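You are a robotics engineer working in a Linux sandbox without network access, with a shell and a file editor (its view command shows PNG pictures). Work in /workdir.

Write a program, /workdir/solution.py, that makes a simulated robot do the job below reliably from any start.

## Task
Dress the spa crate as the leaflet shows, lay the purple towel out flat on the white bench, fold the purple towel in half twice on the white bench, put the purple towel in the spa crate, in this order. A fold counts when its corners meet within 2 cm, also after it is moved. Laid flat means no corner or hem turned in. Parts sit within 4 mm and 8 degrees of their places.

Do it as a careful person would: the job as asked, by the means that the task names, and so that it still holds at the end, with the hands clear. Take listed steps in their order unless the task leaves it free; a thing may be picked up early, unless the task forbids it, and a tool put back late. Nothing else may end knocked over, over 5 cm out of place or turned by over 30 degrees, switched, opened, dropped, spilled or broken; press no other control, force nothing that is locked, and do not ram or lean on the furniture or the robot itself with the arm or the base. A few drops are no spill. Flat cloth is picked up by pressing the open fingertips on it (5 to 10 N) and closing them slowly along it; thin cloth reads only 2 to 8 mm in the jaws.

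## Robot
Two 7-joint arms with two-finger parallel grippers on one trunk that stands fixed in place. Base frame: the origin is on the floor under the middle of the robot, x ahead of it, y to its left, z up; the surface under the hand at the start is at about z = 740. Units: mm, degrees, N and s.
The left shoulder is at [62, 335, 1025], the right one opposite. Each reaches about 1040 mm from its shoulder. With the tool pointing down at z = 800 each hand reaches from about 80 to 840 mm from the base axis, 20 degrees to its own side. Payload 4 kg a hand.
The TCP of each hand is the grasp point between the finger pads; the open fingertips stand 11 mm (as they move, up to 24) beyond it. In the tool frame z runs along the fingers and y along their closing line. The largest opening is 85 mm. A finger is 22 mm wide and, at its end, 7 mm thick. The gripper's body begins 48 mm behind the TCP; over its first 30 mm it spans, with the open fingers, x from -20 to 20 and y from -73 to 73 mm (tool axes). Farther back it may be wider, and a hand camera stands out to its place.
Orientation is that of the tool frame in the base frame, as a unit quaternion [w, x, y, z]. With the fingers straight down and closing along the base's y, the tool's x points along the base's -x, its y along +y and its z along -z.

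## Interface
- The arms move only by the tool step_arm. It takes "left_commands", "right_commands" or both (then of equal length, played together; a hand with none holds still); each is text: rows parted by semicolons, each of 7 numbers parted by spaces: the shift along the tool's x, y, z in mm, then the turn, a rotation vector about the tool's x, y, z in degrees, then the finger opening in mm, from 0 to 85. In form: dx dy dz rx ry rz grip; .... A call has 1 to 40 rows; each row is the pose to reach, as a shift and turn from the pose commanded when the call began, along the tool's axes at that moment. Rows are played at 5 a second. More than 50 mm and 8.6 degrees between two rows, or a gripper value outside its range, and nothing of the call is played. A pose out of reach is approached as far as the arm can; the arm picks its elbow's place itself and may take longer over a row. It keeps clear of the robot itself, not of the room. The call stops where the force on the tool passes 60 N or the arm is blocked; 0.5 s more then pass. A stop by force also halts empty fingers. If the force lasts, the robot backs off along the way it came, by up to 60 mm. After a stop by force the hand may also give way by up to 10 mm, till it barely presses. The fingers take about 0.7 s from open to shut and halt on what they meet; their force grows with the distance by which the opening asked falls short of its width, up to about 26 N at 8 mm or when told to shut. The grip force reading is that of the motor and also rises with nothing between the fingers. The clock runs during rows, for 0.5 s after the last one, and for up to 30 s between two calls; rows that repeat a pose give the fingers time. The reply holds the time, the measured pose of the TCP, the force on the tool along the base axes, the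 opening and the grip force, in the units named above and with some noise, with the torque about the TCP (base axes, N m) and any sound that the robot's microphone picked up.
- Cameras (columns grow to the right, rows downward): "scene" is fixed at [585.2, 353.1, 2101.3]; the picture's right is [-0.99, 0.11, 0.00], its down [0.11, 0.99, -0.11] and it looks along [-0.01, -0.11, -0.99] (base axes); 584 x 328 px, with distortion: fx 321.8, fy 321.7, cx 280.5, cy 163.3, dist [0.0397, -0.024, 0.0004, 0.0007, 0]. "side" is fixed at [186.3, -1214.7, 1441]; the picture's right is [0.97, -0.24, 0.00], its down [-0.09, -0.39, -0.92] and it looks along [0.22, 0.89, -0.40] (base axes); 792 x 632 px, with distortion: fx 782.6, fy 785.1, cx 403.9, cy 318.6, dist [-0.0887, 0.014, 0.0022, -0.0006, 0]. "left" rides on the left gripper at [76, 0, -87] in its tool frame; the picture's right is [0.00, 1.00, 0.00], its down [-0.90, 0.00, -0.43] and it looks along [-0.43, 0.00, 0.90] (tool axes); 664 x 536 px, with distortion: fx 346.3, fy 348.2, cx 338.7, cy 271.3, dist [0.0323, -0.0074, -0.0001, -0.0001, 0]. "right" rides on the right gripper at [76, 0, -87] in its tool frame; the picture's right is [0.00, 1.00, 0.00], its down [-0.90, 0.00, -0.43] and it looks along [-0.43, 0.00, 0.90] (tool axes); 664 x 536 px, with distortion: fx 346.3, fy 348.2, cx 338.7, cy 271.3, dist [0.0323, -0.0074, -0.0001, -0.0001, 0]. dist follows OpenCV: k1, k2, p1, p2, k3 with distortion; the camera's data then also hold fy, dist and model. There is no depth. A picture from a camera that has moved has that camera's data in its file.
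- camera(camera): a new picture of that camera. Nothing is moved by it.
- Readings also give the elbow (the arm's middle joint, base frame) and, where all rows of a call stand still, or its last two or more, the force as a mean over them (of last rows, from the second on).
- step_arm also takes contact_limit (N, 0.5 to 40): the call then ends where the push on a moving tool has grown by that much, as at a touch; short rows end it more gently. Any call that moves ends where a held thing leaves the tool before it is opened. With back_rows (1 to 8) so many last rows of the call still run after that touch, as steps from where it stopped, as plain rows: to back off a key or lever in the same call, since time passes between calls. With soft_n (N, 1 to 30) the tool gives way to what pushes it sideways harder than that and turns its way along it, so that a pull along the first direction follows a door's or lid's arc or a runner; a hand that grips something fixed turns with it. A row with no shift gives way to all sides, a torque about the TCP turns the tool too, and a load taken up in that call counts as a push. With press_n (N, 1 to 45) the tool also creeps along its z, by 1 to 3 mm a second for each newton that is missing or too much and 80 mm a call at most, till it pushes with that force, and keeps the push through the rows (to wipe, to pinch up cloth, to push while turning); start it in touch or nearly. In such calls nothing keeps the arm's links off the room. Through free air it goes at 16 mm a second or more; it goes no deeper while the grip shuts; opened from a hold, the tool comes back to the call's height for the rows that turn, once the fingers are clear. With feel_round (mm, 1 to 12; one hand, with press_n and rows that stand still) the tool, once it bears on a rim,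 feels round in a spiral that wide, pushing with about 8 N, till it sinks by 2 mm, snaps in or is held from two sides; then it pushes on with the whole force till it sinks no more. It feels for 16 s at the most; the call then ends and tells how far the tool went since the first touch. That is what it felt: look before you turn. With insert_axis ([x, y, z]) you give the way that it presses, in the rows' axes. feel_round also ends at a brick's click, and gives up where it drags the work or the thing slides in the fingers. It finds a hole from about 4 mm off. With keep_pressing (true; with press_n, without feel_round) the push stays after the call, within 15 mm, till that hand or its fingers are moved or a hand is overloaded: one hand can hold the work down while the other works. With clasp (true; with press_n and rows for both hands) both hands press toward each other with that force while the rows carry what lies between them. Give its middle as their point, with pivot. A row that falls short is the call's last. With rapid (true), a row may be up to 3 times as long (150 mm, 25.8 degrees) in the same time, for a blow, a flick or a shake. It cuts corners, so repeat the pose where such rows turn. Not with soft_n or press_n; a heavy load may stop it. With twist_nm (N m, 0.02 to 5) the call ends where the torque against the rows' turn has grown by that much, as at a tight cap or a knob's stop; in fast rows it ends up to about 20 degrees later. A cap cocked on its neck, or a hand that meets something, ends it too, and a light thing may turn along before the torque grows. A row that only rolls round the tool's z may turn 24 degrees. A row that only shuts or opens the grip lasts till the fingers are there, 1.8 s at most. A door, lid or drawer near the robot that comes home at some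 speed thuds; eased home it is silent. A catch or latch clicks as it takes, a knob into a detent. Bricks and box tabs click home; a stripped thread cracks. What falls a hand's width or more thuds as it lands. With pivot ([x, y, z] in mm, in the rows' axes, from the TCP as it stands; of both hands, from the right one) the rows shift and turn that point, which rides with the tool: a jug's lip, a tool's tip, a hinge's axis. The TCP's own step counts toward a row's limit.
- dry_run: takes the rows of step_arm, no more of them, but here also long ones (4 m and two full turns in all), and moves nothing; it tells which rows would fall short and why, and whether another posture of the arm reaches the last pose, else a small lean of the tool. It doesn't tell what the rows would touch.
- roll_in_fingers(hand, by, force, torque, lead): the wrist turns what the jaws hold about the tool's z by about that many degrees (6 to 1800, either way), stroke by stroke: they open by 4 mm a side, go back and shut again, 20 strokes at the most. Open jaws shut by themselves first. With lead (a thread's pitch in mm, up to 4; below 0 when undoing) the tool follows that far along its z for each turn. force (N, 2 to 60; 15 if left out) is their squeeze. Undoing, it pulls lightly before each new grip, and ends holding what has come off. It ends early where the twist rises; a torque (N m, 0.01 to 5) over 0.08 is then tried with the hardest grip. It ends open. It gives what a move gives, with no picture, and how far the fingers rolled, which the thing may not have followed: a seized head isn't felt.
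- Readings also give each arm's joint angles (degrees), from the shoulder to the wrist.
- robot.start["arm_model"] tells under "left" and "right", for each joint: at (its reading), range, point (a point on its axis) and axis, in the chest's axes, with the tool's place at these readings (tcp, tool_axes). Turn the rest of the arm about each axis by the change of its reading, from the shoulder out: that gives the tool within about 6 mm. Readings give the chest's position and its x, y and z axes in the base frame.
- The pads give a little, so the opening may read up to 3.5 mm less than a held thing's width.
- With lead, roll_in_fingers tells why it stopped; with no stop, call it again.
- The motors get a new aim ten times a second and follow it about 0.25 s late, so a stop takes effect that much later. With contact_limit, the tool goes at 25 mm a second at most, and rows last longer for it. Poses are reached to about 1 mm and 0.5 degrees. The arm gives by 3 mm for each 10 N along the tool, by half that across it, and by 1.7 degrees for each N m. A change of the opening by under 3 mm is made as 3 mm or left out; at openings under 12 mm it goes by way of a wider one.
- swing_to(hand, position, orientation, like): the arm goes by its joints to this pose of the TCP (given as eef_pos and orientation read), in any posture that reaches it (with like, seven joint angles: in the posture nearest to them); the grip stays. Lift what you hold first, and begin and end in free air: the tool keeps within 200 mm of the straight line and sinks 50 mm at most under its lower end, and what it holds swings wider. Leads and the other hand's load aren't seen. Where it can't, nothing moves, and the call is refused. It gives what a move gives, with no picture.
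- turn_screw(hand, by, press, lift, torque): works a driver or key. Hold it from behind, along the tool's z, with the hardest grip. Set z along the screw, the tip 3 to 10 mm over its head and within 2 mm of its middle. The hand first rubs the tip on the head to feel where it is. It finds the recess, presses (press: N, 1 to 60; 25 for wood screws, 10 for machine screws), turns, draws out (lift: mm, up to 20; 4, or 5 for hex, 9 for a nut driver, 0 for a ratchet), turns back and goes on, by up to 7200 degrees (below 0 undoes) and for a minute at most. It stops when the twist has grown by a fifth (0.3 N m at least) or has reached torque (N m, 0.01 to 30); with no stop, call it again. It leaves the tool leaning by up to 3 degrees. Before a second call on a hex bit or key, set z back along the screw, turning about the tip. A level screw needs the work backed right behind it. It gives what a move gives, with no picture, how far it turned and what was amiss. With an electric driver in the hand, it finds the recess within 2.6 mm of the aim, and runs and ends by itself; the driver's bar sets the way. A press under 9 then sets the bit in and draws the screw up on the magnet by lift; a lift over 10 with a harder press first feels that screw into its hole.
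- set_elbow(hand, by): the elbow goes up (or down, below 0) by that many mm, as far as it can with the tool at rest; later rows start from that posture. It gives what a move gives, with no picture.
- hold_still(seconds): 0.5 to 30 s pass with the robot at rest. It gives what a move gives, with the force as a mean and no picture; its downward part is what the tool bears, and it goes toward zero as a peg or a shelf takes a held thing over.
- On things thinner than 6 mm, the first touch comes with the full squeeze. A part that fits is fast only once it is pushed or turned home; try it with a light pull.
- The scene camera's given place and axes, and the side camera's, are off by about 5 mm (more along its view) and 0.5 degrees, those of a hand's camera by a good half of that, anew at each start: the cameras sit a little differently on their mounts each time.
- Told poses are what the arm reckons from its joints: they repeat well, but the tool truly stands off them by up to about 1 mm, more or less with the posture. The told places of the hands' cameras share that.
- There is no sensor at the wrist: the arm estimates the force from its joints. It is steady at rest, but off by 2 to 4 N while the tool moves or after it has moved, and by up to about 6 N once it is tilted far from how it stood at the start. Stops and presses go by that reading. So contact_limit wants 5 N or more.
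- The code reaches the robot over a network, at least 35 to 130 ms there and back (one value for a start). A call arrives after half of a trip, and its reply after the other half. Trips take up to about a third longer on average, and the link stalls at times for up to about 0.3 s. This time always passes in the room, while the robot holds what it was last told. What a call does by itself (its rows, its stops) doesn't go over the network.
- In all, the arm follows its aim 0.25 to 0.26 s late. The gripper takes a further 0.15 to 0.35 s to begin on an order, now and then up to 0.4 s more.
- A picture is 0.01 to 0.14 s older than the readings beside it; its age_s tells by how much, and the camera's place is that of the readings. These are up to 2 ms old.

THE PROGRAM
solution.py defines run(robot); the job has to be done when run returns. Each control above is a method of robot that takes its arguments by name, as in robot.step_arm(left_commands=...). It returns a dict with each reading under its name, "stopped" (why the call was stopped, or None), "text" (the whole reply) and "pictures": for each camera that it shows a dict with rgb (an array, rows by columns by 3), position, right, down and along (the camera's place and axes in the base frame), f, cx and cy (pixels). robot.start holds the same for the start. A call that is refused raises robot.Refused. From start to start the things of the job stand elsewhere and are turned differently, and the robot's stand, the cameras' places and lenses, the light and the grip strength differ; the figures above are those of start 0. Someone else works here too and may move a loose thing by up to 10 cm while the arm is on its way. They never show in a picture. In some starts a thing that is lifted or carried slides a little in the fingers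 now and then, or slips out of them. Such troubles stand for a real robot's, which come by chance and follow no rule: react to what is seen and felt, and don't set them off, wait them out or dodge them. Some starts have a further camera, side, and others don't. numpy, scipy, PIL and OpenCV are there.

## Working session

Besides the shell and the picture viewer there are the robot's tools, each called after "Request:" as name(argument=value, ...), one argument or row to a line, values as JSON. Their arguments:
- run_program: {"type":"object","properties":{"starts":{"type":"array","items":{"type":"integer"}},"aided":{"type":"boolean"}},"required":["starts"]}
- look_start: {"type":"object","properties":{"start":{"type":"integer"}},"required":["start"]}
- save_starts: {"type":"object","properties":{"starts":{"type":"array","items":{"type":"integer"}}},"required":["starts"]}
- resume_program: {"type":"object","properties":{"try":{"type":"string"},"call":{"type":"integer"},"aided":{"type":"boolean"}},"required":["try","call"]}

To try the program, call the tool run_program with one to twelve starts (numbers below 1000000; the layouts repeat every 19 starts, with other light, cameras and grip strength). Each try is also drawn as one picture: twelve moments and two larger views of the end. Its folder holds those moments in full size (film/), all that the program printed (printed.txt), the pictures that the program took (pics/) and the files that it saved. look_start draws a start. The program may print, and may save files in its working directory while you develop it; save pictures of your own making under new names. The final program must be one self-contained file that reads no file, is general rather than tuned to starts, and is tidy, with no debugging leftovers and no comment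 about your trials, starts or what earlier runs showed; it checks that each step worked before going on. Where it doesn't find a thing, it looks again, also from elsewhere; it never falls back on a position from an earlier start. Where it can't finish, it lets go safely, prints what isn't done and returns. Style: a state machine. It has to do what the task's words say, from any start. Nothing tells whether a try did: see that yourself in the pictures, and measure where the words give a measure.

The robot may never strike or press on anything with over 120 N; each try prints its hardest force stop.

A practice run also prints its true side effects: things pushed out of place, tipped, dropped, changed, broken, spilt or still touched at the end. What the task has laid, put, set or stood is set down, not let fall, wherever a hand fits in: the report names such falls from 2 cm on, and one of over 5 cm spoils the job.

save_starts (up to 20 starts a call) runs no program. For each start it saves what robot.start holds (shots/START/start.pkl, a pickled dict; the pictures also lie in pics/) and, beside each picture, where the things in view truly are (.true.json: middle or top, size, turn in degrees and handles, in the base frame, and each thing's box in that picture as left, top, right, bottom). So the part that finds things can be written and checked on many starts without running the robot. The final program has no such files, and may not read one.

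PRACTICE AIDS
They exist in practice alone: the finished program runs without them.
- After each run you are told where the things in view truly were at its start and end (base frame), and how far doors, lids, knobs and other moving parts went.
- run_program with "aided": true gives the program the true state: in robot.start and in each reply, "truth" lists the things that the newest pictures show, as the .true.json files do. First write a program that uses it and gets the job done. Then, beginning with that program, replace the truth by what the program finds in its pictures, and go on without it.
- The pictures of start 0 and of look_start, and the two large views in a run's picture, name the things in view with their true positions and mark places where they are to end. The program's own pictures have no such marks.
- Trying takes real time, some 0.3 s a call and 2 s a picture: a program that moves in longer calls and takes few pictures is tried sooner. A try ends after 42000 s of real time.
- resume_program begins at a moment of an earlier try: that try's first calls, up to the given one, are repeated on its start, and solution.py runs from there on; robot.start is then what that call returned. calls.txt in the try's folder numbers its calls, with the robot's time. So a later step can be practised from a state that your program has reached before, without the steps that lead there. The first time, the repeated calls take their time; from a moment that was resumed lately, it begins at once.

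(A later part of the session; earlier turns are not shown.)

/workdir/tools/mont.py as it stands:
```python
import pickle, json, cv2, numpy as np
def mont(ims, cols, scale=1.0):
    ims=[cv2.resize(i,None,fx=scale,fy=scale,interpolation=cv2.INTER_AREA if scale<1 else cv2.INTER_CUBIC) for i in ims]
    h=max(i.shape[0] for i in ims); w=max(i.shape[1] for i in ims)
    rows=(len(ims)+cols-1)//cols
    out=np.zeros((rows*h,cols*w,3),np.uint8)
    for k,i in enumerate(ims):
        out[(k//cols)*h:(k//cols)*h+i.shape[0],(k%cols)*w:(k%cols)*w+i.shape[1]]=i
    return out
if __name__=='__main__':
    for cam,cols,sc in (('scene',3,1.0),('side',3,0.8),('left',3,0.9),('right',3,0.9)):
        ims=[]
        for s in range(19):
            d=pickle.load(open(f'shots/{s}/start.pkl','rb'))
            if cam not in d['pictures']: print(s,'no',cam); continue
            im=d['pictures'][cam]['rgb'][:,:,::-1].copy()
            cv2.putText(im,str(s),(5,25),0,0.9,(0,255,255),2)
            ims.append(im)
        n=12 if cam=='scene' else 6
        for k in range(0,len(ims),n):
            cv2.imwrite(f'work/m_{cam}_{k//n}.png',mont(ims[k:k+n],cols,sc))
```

View /workdir/work/m_scene_0.png

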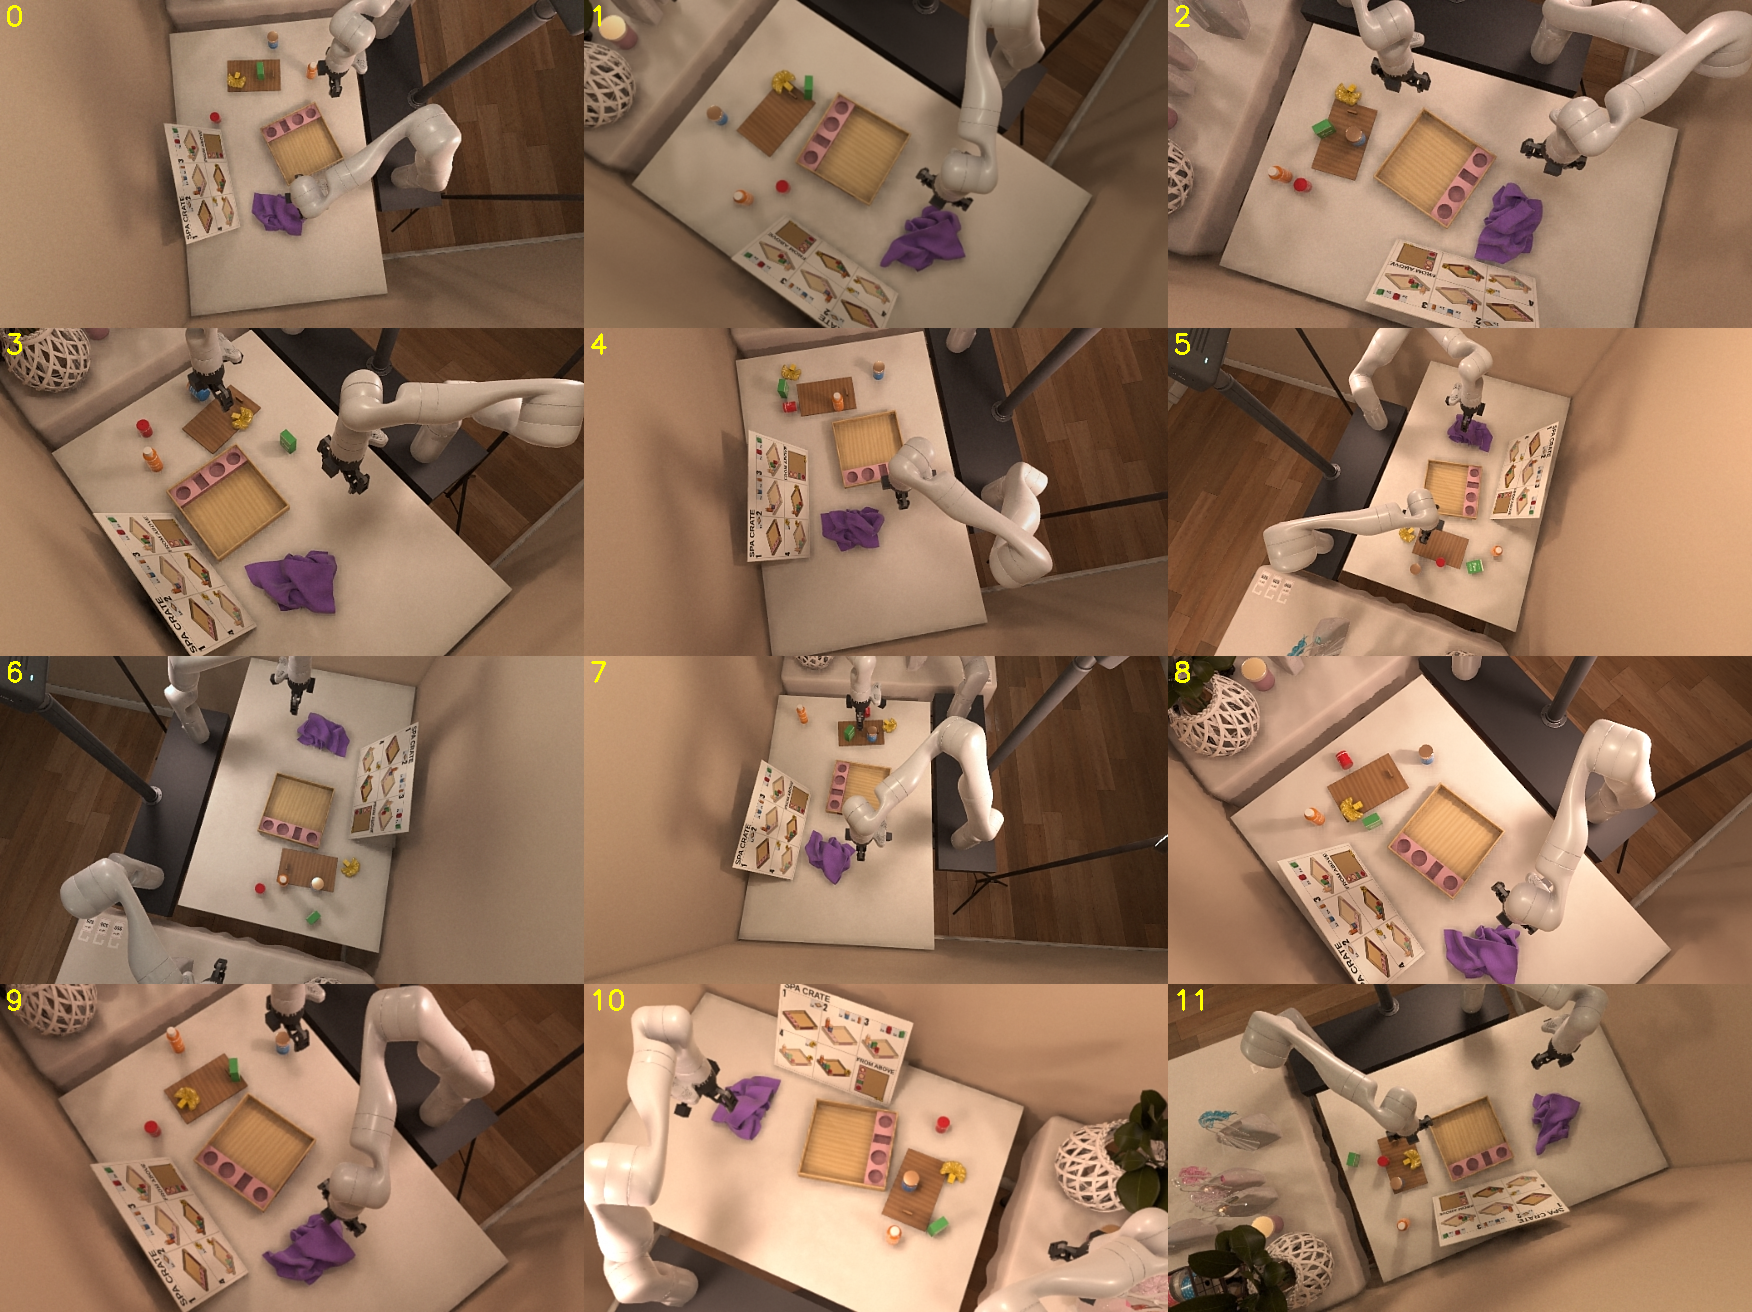

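View /workdir/work/m_side_0.png

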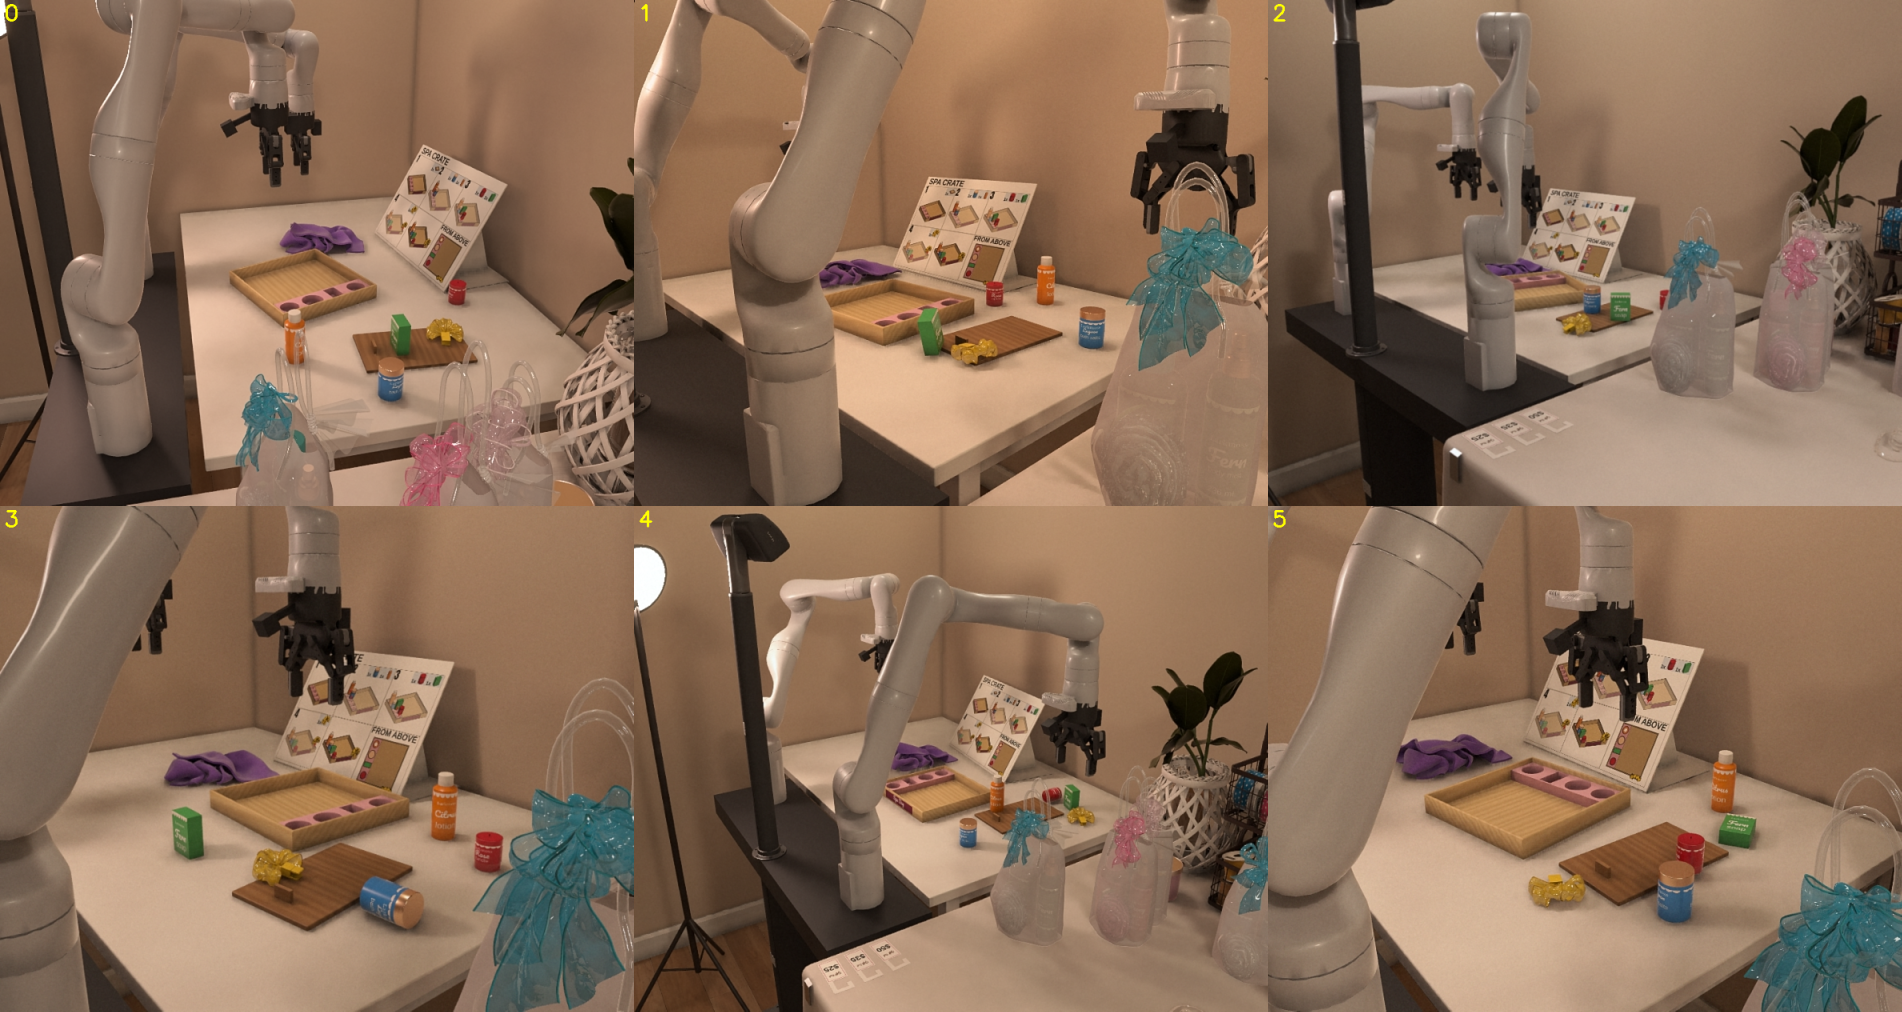

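View /workdir/work/m_left_0.png

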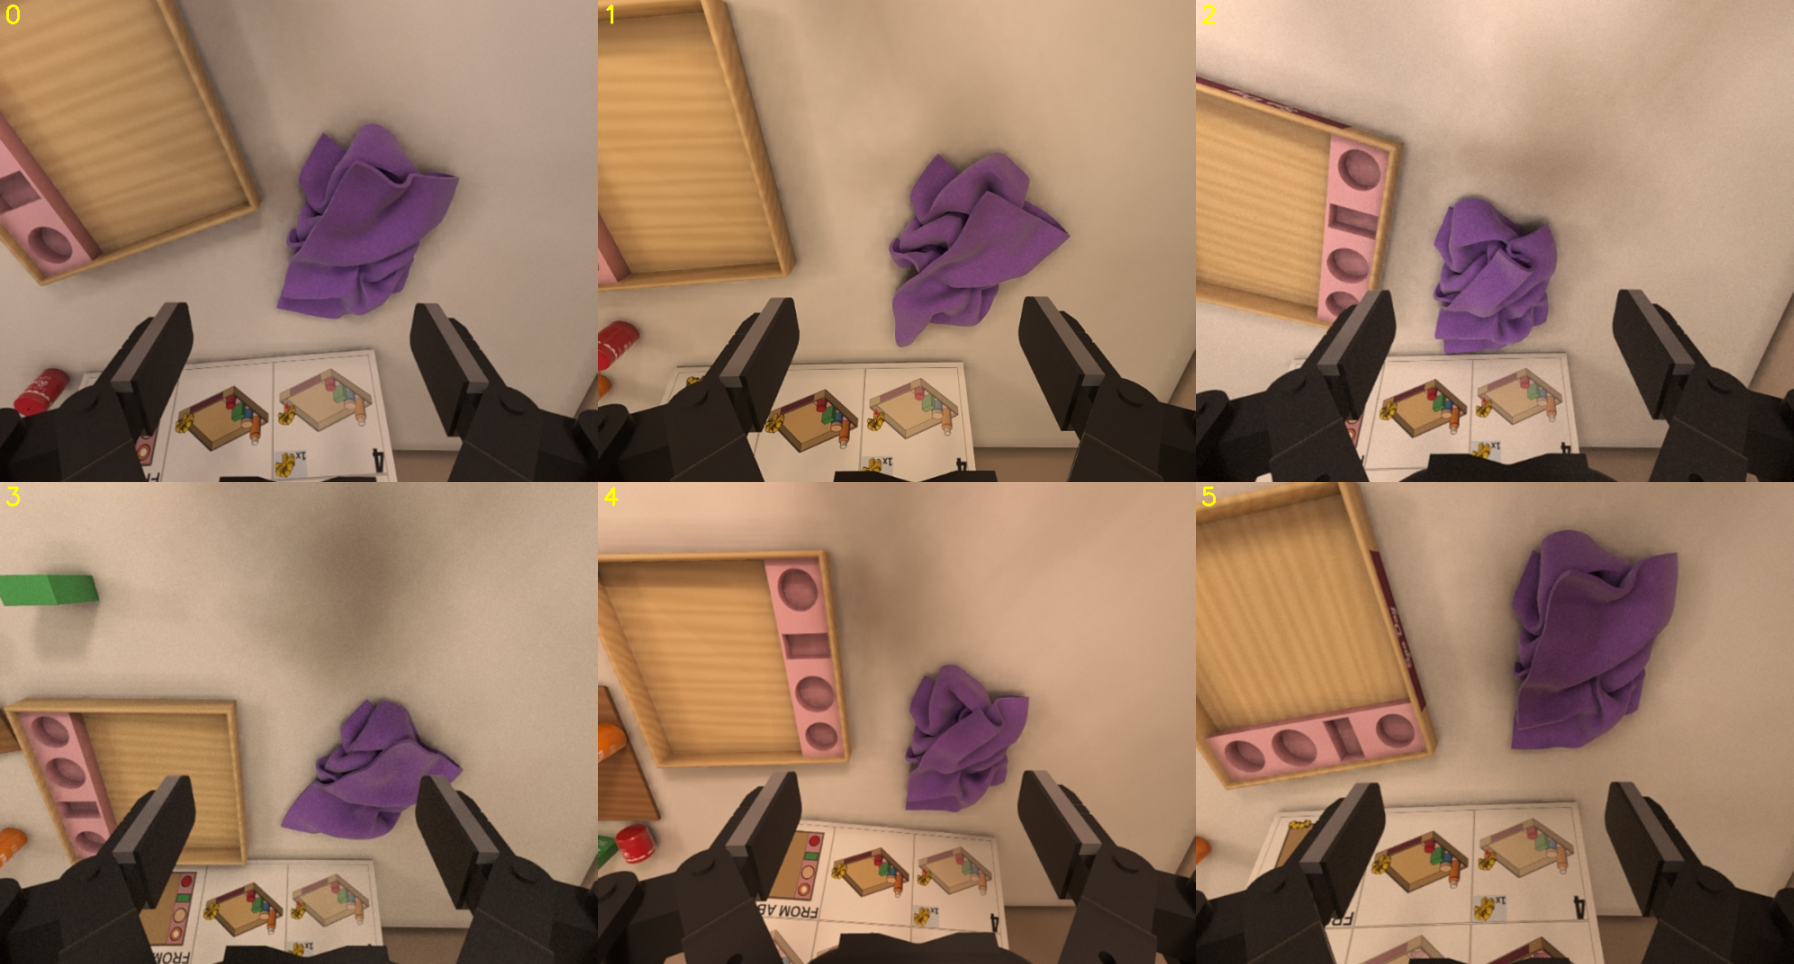

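Request:
look_start(
  start=3,
)

```text
time: 0.0
left_eef_pos: [450.1, 305.1, 1042.3]
left_orientation: [0.001, 0.0, 1.0, 0.001]
left_force: [0.0, 0.0, 0.0]
left_moment: [0.0, 0.0, 0.0]
left_opening: 85.1
left_gripper_force: 0.1
left_joint angles: [-47.1, 38.3, -89.3, 92.0, 38.5, 88.0, 136.4]
left_elbow: [226.1, 524.9, 1359.0]
right_eef_pos: [535.6, -91.3, 995.7]
right_orientation: [0.0, 0.0, 1.0, 0.0]
right_force: [0.0, 0.0, 0.0]
right_moment: [0.0, 0.0, 0.0]
right_opening: 85.1
right_gripper_force: 0.1
right_joint angles: [10.4, 35.9, -30.3, 70.3, 17.6, 78.2, 140.6]
right_elbow: [301.9, -291.8, 1366.9]
chest position: [0.2, 0.0, 1024.8]
chest axes: [[1.0, 0.0, 0.0], [0.0, 1.0, 0.0], [0.0, 0.0, 1.0]]
pictures: runs/002_start3/pics/000_scene.png, runs/002_start3/pics/000_right.png, runs/002_start3/pics/000_left.png, runs/002_start3/pics/000_side.png
```

```bash
cd /workdir; cat > lib0.py <<'E'
import numpy as np, cv2, time, os
from scipy.spatial.transform import Rotation as Rot, Slerp

def quat_R(q):
    return Rot.from_quat([q[1], q[2], q[3], q[0]]).as_matrix()
def R_quat(R):
    q = Rot.from_matrix(R).as_quat()
    return [float(q[3]), float(q[0]), float(q[1]), float(q[2])]
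def rot(axis, deg):
    a = np.asarray(axis, float)
    return Rot.from_rotvec(a / np.linalg.norm(a) * np.radians(deg)).as_matrix()
DOWN = np.diag([-1.0, 1.0, -1.0])
def down(yaw=0.0, pitch=0.0):
    """fingers down; yaw about base z; pitch>0 swings the fingertips away from the camera side"""
    return rot([0, 0, 1], yaw) @ rot([0, 1, 0], -pitch) @ DOWN

class Bot:
    def __init__(s, robot):
        s.r = robot
        s.last = robot.start
        s.cmd = {}
        s.grip = {}
        for h in ('left', 'right'):
            s.sync(h)
            s.grip[h] = min(85.0, s.last[h + '_opening'])
    def pose(s, h):
        return np.array(s.last[h + '_eef_pos'], float), quat_R(s.last[h + '_orientation'])
    def sync(s, h):
        s.cmd[h] = s.pose(h)
    def path(s, h, p, R=None, g=None, v=45.0, w=8.0, n=None):
        p0, R0 = s.cmd[h]
        p = p0 if p is None else np.asarray(p, float)
        R = R0 if R is None else R
        rv = Rot.from_matrix(R0.T @ R).as_rotvec()
        n = n or max(1, int(np.ceil(np.linalg.norm(p - p0) / v)), int(np.ceil(np.degrees(np.linalg.norm(rv)) / w)))
        g = s.grip[h] if g is None else g
        return [(p0 + (p - p0) * k / n, R0 @ Rot.from_rotvec(rv * k / n).as_matrix(), g) for k in range(1, n + 1)]
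    def play(s, rows, **kw):
        n = max(len(r) for r in rows.values())
        for k in range(0, n, 40):
            args = {}
            ends = {}
            for h, r in rows.items():
                r = (r + [r[-1]] * (n - len(r)))[k:k + 40]
                p0, R0 = s.cmd[h]
                args[h + '_commands'] = '; '.join(' '.join('%.2f' % x for x in (*(R0.T @ (p - p0)), *np.degrees(Rot.from_matrix(R0.T @ R).as_rotvec()), g)) for p, R, g in r)
                ends[h] = r[-1]
            s.last = s.r.step_arm(**args, **kw)
            for h, e in ends.items():
                s.cmd[h] = (e[0], e[1]); s.grip[h] = e[2]
                p, R = s.pose(h)
                if s.last['stopped'] or kw.get('press_n') or np.linalg.norm(p - e[0]) > 6:
                    s.sync(h)
            if s.last['stopped']:
                break
        return s.last
    def move(s, h, p=None, R=None, g=None, v=45.0, w=8.0, n=None, hold=0, **kw):
        r = s.path(h, p, R, g, v, w, n)
        return s.play({h: r + [r[-1]] * hold}, **kw)
    def cam(s, c):
        r = s.r.camera(camera=c)
        s.lastcam = r
        return r['pictures'][c]
def thing(rep, name):
    for t in rep['truth'] if isinstance(rep['truth'], list) else rep['truth']['things']:
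        if t['name'] == name and 'centre' in t:
            return t
E
cat > exp.py <<'E'
def run(robot):
    t0=time.time()
    print(os.getcwd(), os.listdir('.'))
    b=Bot(robot)
    print(robot.start['truth'])
    lf=thing(robot.start,'spa crate leaflet')
    c=np.array(lf['centre'])
    r=b.move('right',[400,-300,1100])
    print(r.keys()); print(r['text']); print(time.time()-t0)
    r=b.move('left',[c[0]-280,c[1],1030],down(0,30))
    print(r['text']); print(time.time()-t0)
    b.cam('left'); print(b.lastcam['text'], b.lastcam.keys());print(time.time()-t0)
    for dy in (-120,0,120):
        for z,dx in ((990,-130),(900,-190)):
            r=b.move('left',[c[0]+dx,c[1]+dy,z],down(0,25))
            b.cam('left')
    b.move('left',[450,400,1050],down())
    bow=np.array(thing(robot.start,'yellow clip bow')['centre'])
    for yaw in (0,60,-60):
        b.move('right',bow+[0,0,130],down(yaw))
        b.cam('right')
    b.move('right',bow+[0,0,70],down(0))
    b.cam('right')
    b.move('right',bow+[0,0,200],down(0))
    cr=np.array(thing(robot.start,'spa crate')['centre'])
    b.move('right',cr+[-40,0,200],down(0))
    b.cam('right')
    print(b.last['text'], time.time()-t0)
E
cat lib0.py exp.py > solution.py
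```

```text
(no output)
```

Request:
run_program(
  starts=[0],
  aided=true,
)

```text
start 0: the program ran to its end; ended at 33 s after 27 calls; force stops 0; side effects: none; picture: runs/003_start0/film.png
truly, at the start (base frame, mm): spa crate middle [465.0, 143.0, 758.0], turned 110.0 degrees; citrus lotion bottle middle [389.0, -158.0, 795.0], turned -134.0 degrees; bath salts jar middle [537.0, -316.0, 774.0], turned -156.0 degrees; guest soap middle [604.0, -182.0, 782.0], turned -92.0 degrees; red votive candle middle [814.0, -5.0, 765.0], turned 92.0 degrees; yellow clip bow middle [713.0, -162.0, 761.0], turned 162.0 degrees; purple towel middle [573.0, 425.0, 761.0], its own corners [[469.0, 380.0, 745.0], [573.0, 347.0, 745.0], [685.0, 324.0, 746.0], [488.0, 408.0, 794.0]], 28% lying open; white bench top [588.0, 190.0, 740.0], turned -90.0 degrees; spa crate top [455.0, 171.0, 745.0], turned 110.0 degrees; spa crate leaflet middle [875.0, 261.0, 873.0], turned -84.0 degrees
truly, at the end (base frame, mm): spa crate middle [465.0, 143.0, 758.0], turned 110.0 degrees; citrus lotion bottle middle [389.0, -158.0, 795.0], turned -134.0 degrees; bath salts jar middle [537.0, -316.0, 774.0], turned -156.0 degrees; guest soap middle [604.0, -182.0, 782.0], turned -92.0 degrees; red votive candle middle [814.0, -5.0, 765.0], turned 92.0 degrees; yellow clip bow middle [713.0, -162.0, 761.0], turned 162.0 degrees; purple towel middle [573.0, 425.0, 761.0], its own corners [[469.0, 380.0, 745.0], [573.0, 347.0, 745.0], [685.0, 324.0, 746.0], [488.0, 408.0, 794.0]], 28% lying open; white bench top [588.0, 190.0, 740.0], turned -90.0 degrees; spa crate top [455.0, 171.0, 745.0], turned 110.0 degrees; spa goods board middle [635.0, -180.0,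 753.0], turned -94.0 degrees; spa crate leaflet middle [875.0, 261.0, 873.0], turned -84.0 degrees
rientation: [0.0, 0.0, 1.0, 0.0]
left_force: [-0.3, -0.2, 0.3]
left_moment: [-0.14, -0.19, -0.04]
left_opening: 85.2
left_gripper_force: 0.0
left_joint angles: [27.1, 26.5, 47.2, 89.4, -20.0, 72.9, -156.9]
left_elbow: [233.9, 249.0, 1398.9]
right_eef_pos: [400.1, -300.5, 1100.0]
right_orientation: [0.001, 0.0, 1.0, 0.001]
right_force: [-1.4, 1.9, 0.3]
right_moment: [-0.57, -0.06, -0.08]
right_opening: 85.2
right_gripper_force: 0.1
right_joint angles: [6.8, 3.8, 2.3, 92.6, -0.2, 83.5, 175.6]
right_elbow: [87.9, -332.1, 1445.1]
right joints allow a turn about the tool's z of: [350.0, 0.0]
chest position: [-0.0, -0.0, 1024.9]
chest axes: [[1.0, 0.0, 0.0], [0.0, 1.0, 0.0], [0.0, 0.0, 1.0]]
7.039738893508911
time: 4.2
left_eef_pos: [595.1, 261.1, 1030.0]
left_orientation: [0.257, 0.0, 0.966, -0.001]
left_force: [-1.9, -0.3, -0.8]
left_moment: [-0.09, -0.35, -0.25]
left_opening: 85.2
left_gripper_force: 0.0
left_joint angles: [50.0, 18.3, 52.6, 102.4, -21.9, 37.6, -168.6]
left_elbow: [154.2, 230.1, 1422.7]
right_eef_pos: [400.0, -300.1, 1099.8]
right_orientation: [0.0, -0.001, 1.0, 0.0]
right_force: [-0.8, 1.1, 0.0]
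right_moment: [-0.37, -0.08, -0.1]
right_opening: 85.2
right_gripper_force: 0.0
right_joint angles: [7.0, 3.8, 2.4, 92.6, -0.1, 83.5, 175.4]
right_elbow: [89.0, -332.1, 1444.7]
left joints allow a turn about the tool's z of: [360.0, -40.0]
chest position: [-0.0, -0.0, 1024.9]
chest axes: [[1.0, 0.0, 0.0], [0.0, 1.0, 0.0], [0.0, 0.0, 1.0]]
11.33827805519104
taken dict_keys(['stopped', 'text', 'taken', 'truth', 'pictures'])
13.803919076919556
time: 32.8
left_eef_pos: [450.1, 399.7, 1050.0]
left_orientation: [0.002, -0.001, 1.0, 0.0]
left_force: [-1.5, -0.5, -0.7]
left_moment: [0.0, -0.31, -0.1]
left_opening: 85.2
left_gripper_force: 0.1
left_joint angles: [34.7, 17.7, 60.6, 93.0, -15.8, 78.4, -152.1]
left_elbow: [174.9, 261.1, 1424.0]
right_eef_pos: [661.8, 18.5, 959.2]
right_orientation: [0.004, 0.244, 0.97, 0.001]
right_force: [-0.1, -0.2, -0.1]
right_moment: [0.05, 0.01, -0.07]
right_opening: 85.2
right_gripper_force: 0.0
right_joint angles: [29.7, 71.3, -77.3, 2.8, 76.6, 107.6, 119.2]
right_elbow: [410.1, -142.8, 1165.8]
right hand out of reach, approached as far as the arm can: row 5 (row 5: joint 4 at its end (1 is at the shoulder); short by 22.0 mm and 0.0 degrees)
right joints allow a turn about the tool's z of: [290.0, -60.0]
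chest position: [-0.0, -0.0, 1024.9]
chest axes: [[1.0, 0.0, 0.0], [0.0, 1.0, 0.0], [0.0, 0.0, 1.0]] 108.3962607383728
```

```bash
cd /workdir; ls runs runs/003_start0 runs/003_start0/pics; cat runs/003_start0/calls.txt; head -c 3000 runs/003_start0/printed.txt
```

```text
runs:
002_start3
003_start0

runs/003_start0:
calls.txt
film
film.png
pics
printed.txt
solution.py

runs/003_start0/pics:
000_left.json
000_left.png
000_right.json
000_right.png
000_scene.json
000_scene.png
000_side.json
000_side.png
003_left.json
003_left.png
006_left.json
006_left.png
008_left.json
008_left.png
010_left.json
010_left.png
012_left.json
012_left.png
015_left.json
015_left.png
017_left.json
017_left.png
021_right.json
021_right.png
023_right.json
023_right.png
026_right.json
026_right.png
028_right.json
028_right.png
032_right.json
032_right.png
1 2.8 s step_arm
2 4.2 s step_arm
3 4.3 s camera
4 6.0 s step_arm
5 6.2 s camera
6 7.4 s step_arm
7 7.5 s camera
8 9.0 s step_arm
9 9.1 s camera
10 10.4 s step_arm
11 10.6 s camera
12 12.8 s step_arm
13 12.9 s camera
14 14.9 s step_arm
15 15.0 s camera
16 17.1 s step_arm
17 19.5 s step_arm
18 19.6 s camera
19 22.4 s step_arm
20 22.6 s camera
21 26.2 s step_arm
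22 26.3 s camera
23 28.6 s step_arm
24 28.7 s camera
25 30.1 s step_arm
26 32.8 s step_arm
27 33.0 s camera
/workdir/runs/003_start0 ['.link', 'solution.py', 'printed.txt', 'pics']
[{'name': 'spa crate', 'centre': [465.0, 143.0, 758.0], 'size': [270.0, 262.0, 36.0], 'yaw': 110.0, 'tilt': 0, 'foot_top_z': [740.0, 776.0]}, {'name': 'citrus lotion bottle', 'centre': [389.0, -158.0, 795.0], 'size': [40.0, 40.0, 110.0], 'yaw': -134.0, 'tilt': 0, 'foot_top_z': [740.0, 850.0]}, {'name': 'bath salts jar', 'centre': [537.0, -316.0, 774.0], 'size': [46.0, 46.0, 68.0], 'yaw': -156.0, 'tilt': 0, 'foot_top_z': [740.0, 808.0]}, {'name': 'guest soap', 'centre': [604.0, -182.0, 782.0], 'size': [50.0, 26.0, 68.0], 'yaw': -92.0, 'tilt': 0, 'foot_top_z': [748.0, 816.0]}, {'name': 'red votive candle', 'centre': [814.0, -5.0, 765.0], 'size': [40.0, 40.0, 50.0], 'yaw': 92.0, 'tilt': 0, 'foot_top_z': [740.0, 790.0]}, {'name': 'yellow clip bow', 'centre': [713.0, -162.0, 761.0], 'size': [79.0, 35.0, 70.0], 'yaw': 162.0, 'tilt': 80, 'foot_top_z': [737.0, 784.0]}, {'name': 'purple towel', 'centre': [573.0, 425.0, 761.0], 'corners': [[703.0, 408.0, 743.0], [512.0, 520.0, 755.0], [469.0, 380.0, 745.0], [685.0, 324.0, 746.0]], 'top_z': 805.0, 'own_corners': [[469.0, 380.0, 745.0], [573.0, 347.0, 745.0], [685.0, 324.0, 746.0], [488.0, 408.0, 794.0]], 'lies_open': 0.28}, {'name': 'white bench', 'top': [588.0, 190.0, 740.0], 'size': [1180.0, 780.0], 'yaw': -90.0}, {'name': 'spa crate', 'top': [455.0, 171.0, 745.0], 'size': [194.0, 248.0], 'yaw': 110.0}, {'name': 'spa crate leaflet', 'centre': [875.0, 261.0, 873.0], 'size': [420.0, 193.0, 265.0], 'yaw': -84.0, 'tilt': 0, 'foot_top_z': [740.0, 1005.0]}]
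dict_keys(['stopped', 'text', 'time', 'left_eef_pos', 'left_orientation', 'left_force', 'left_moment', 'left_opening', 'left_gripper_force', 'left_joint angles', 'left_elbow', 'right_eef_pos', 'right_orientation', 'right_force', 'right_moment', 'right_opening', 'right_gripper_force', 'right_joint angles', 'right_elbow', "right joints allow a turn about the tool's z of", 'chest position', 'chest axes', 'truth', 'pictures'])
time: 2.8
left_eef_pos: [512.5, 360.7, 995.1]
left_orientation: [0.0, 0.0, 1.0, 0.0]
left_force: [-0.3, -0.2, 0.3]
left_moment: [-0.14, -0.19, -0.04]
left_opening: 85.2
left_gripper_force: 0.0
left_joint angles: [27.1, 26.5, 47.2, 89.4, -20.0, 72.9, -156.9]
left_elbow: [233.9, 249.0, 1398.9]
right_eef_pos: [400.1, -300.5, 1100.0]
right_orientation: [0.001, 0.0, 1.0, 0.001]
right_force: [-1.4, 1.9, 0.3]
right_moment: [-0.57, -0.06, -0.08]
right_opening: 85.2
right_gripper_force: 0.1
right_joint angles: [6.8, 3.8, 2.3, 92.6, -0.2, 83.5, 175.6]
right_elbow: [87.9, -332.1, 1445.1]
right joints allow a turn about the tool's z of: [350.0, 0.0]
chest position: [-0.0, -0.0, 1024.9]
chest axes: [[1.0, 0.0, 0.0], [0.0, 1.0, 0.0], [0.0, 0.0, 1.0]]
7.039738893508911
time: 4.2
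left_eef_pos: [595.1, 261.1, 1030.0]
left_orientation: [0.257, 0.0, 0.966, -0.001]
left_force: [-1.9, -0.3, -0.8]
left_moment: [-0.09, -0.35, -0.25]
left_opening: 85.2
left_gripper_force: 0.0
left_joint angl
```

View /workdir/runs/003_start0/film.png

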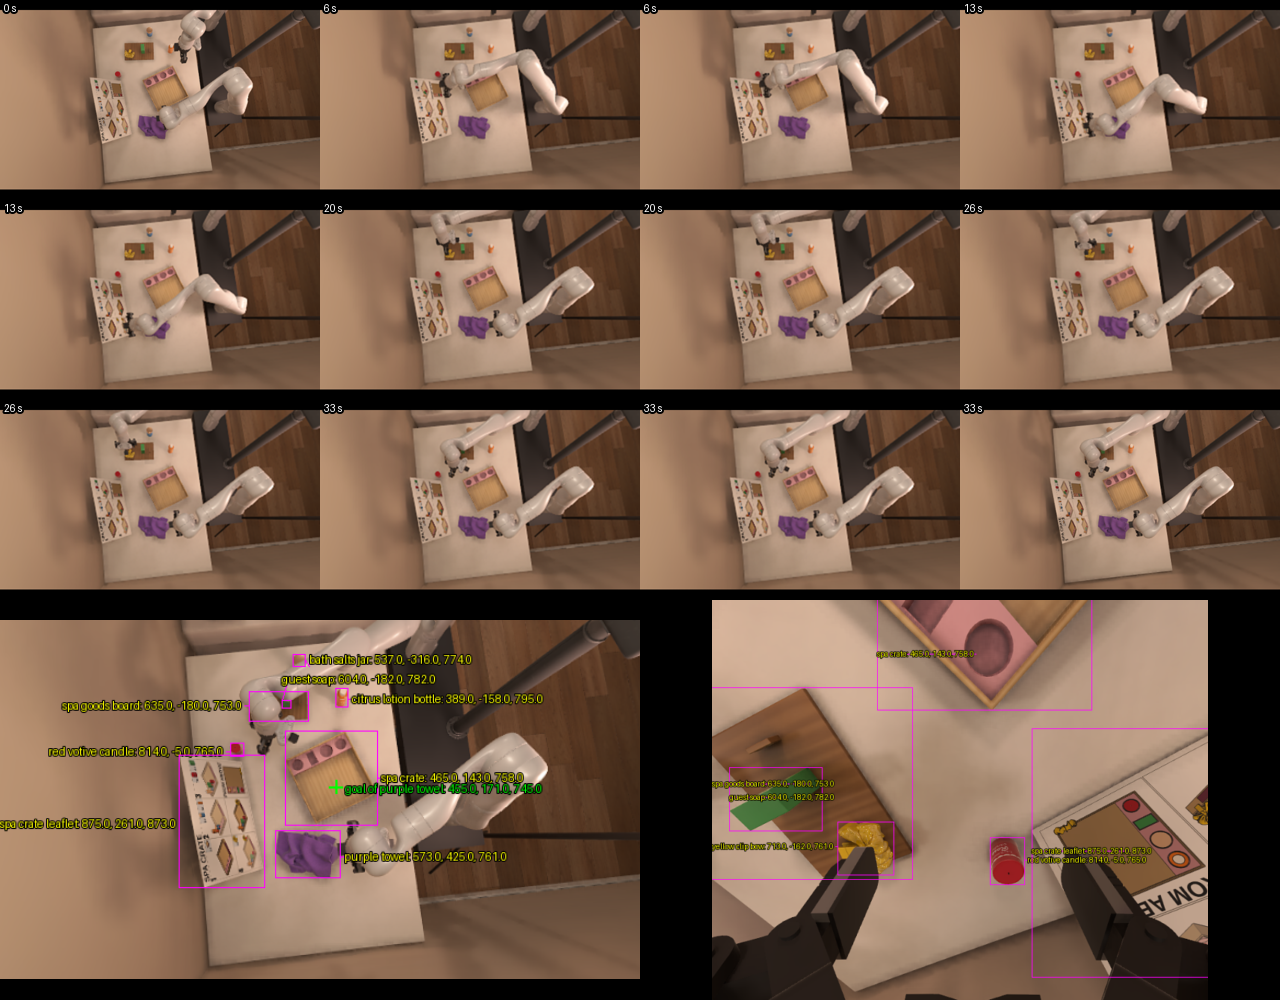

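```bash
cd /workdir; python3 - <<'E'
import cv2,sys
sys.path.insert(0,'tools')
from mont import mont
P='runs/003_start0/pics/'
ims=[cv2.rotate(cv2.imread(P+n+'_left.png'),cv2.ROTATE_180) for n in ('015','010','006','017','012','008')]
cv2.imwrite('work/a.png',mont(ims,3))
ims=[cv2.imread(P+n+'_right.png') for n in ('021','023','026','028')]
cv2.imwrite('work/b.png',mont(ims,2))
E
```

```text
(no output)
```

View /workdir/work/a.png

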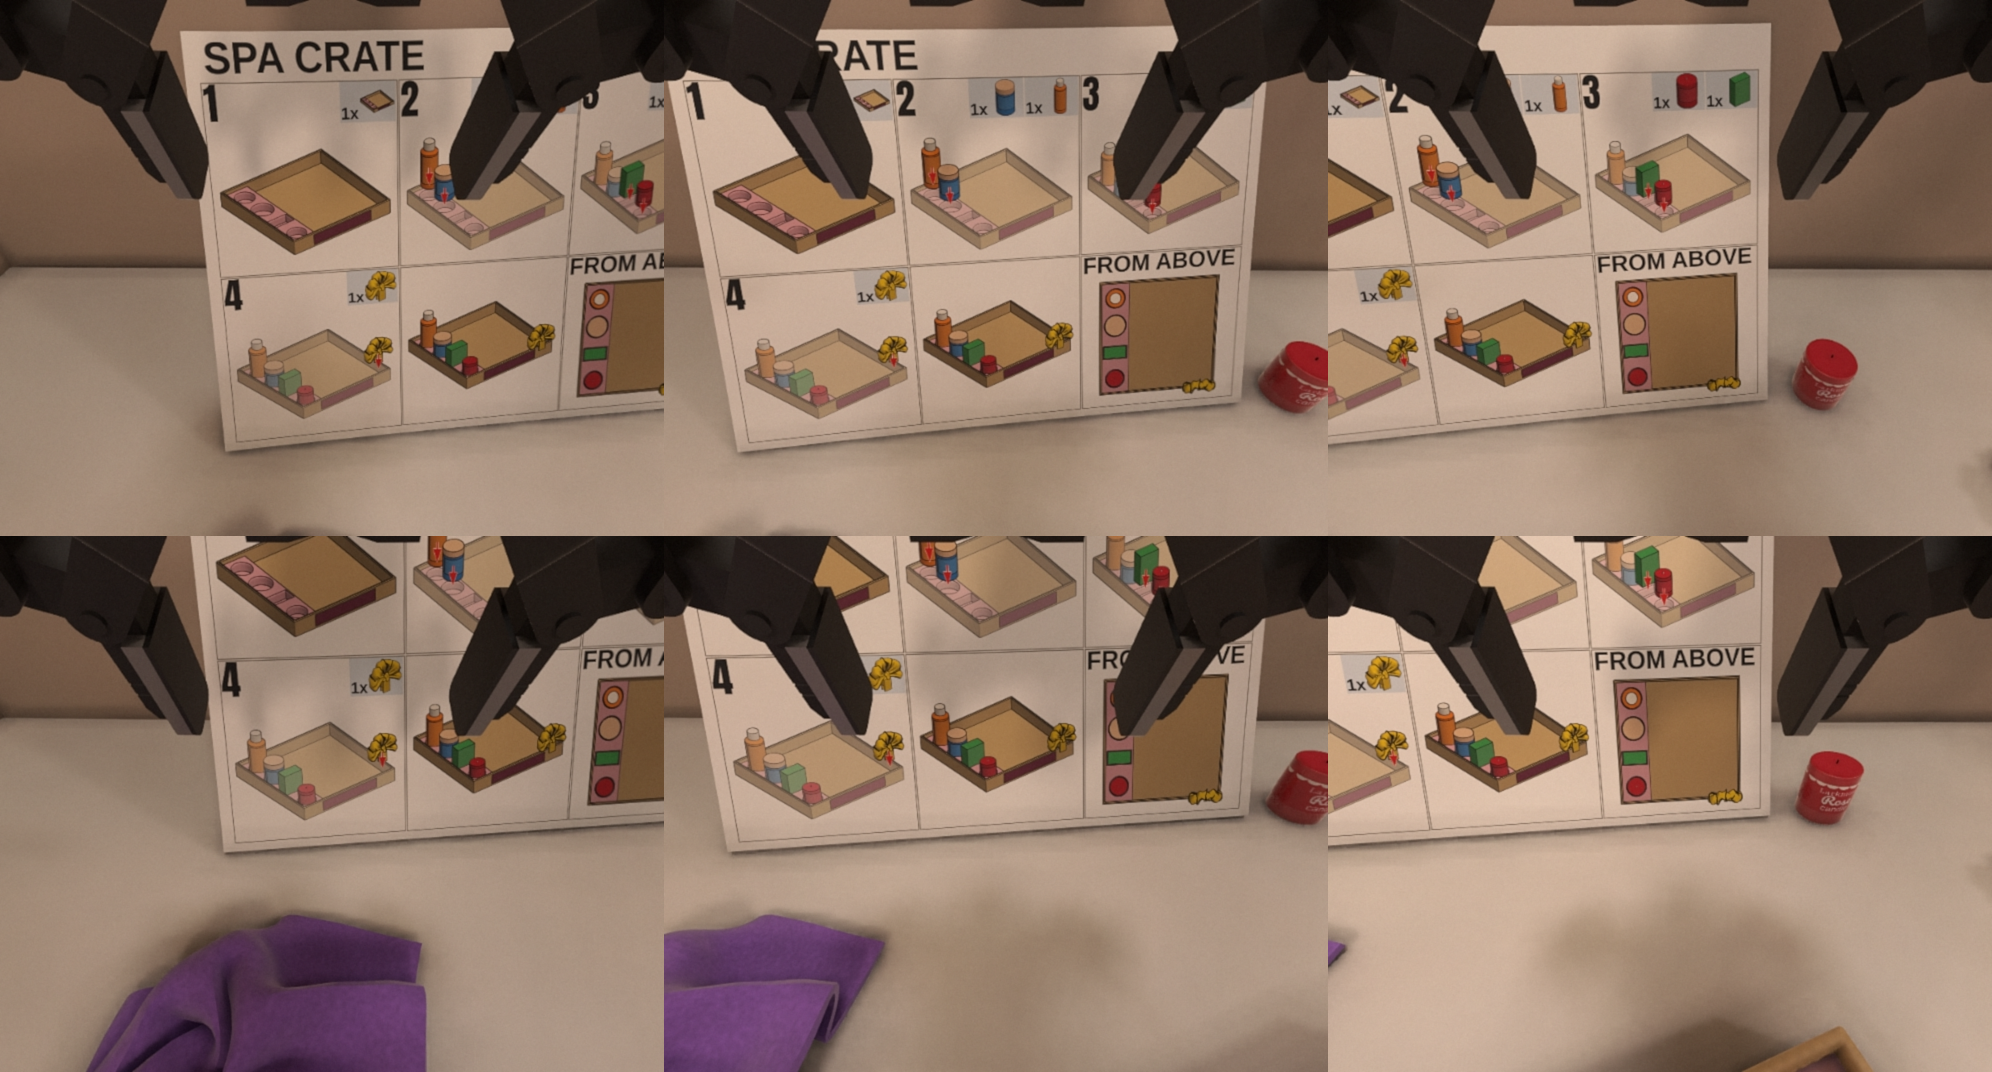

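View /workdir/work/b.png

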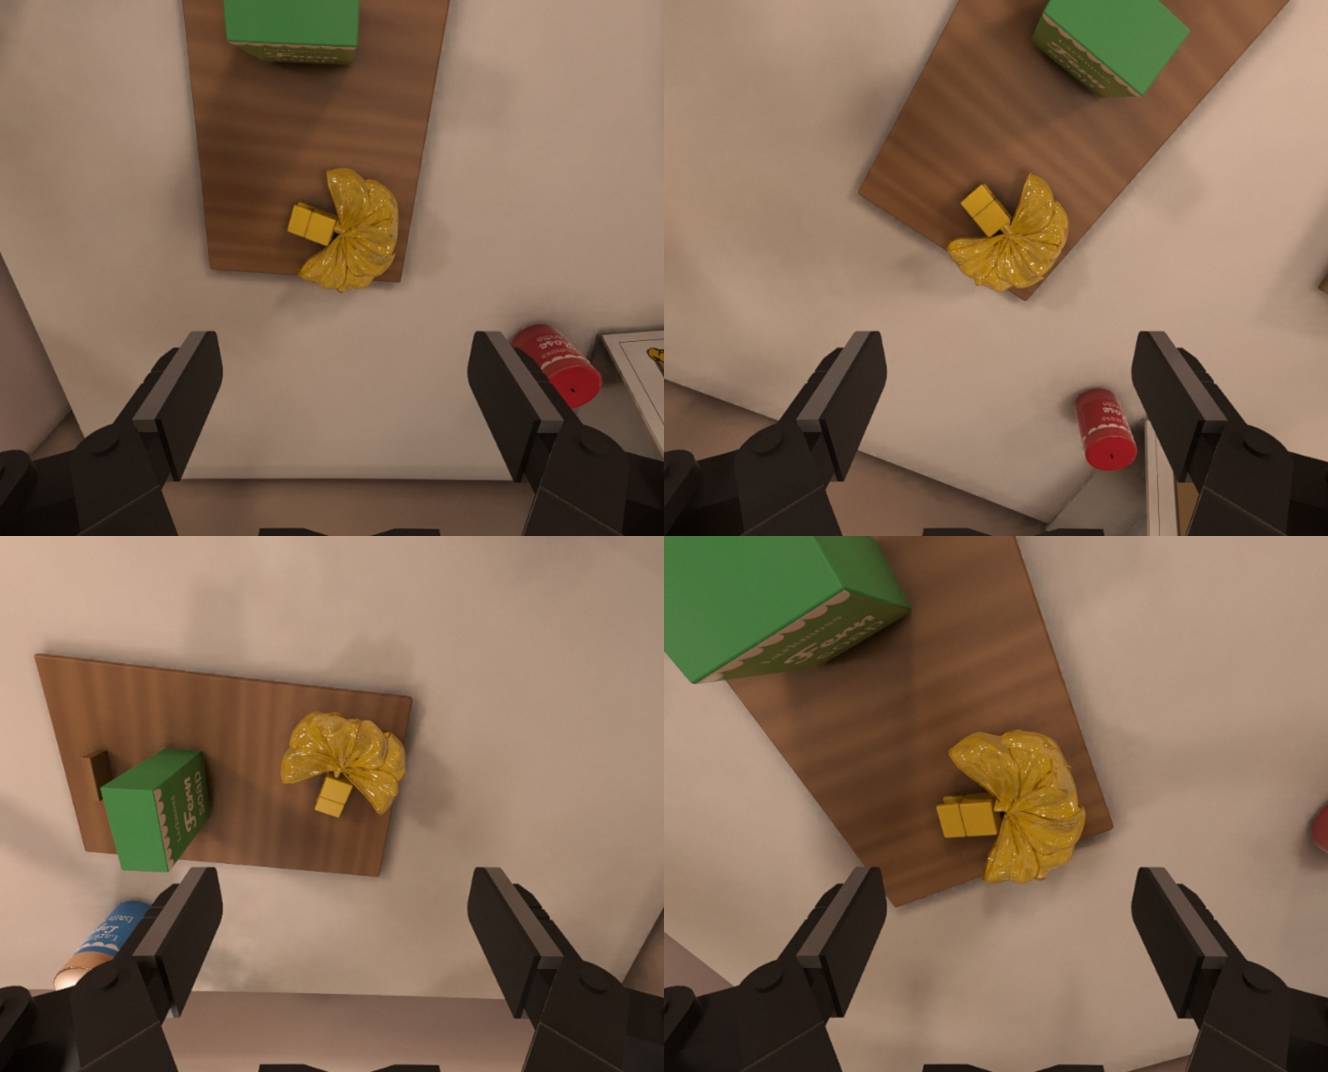

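```bash
cd /workdir; python3 - <<'E'
import cv2,sys
sys.path.insert(0,'tools')
from mont import mont
P='runs/003_start0/pics/'
a=cv2.rotate(cv2.imread(P+'008_left.png'),cv2.ROTATE_180)
b=cv2.rotate(cv2.imread(P+'012_left.png'),cv2.ROTATE_180)
c=cv2.imread(P+'028_right.png')
d=cv2.imread(P+'026_right.png')
cv2.imwrite('work/a.png',mont([a[100:300,260:460],b[110:310,50:250],b[110:310,240:440],c[170:370,250:450],d[130:330,240:440],d[160:360,20:220]],3,3.3))
E
```

```text
(no output)
```

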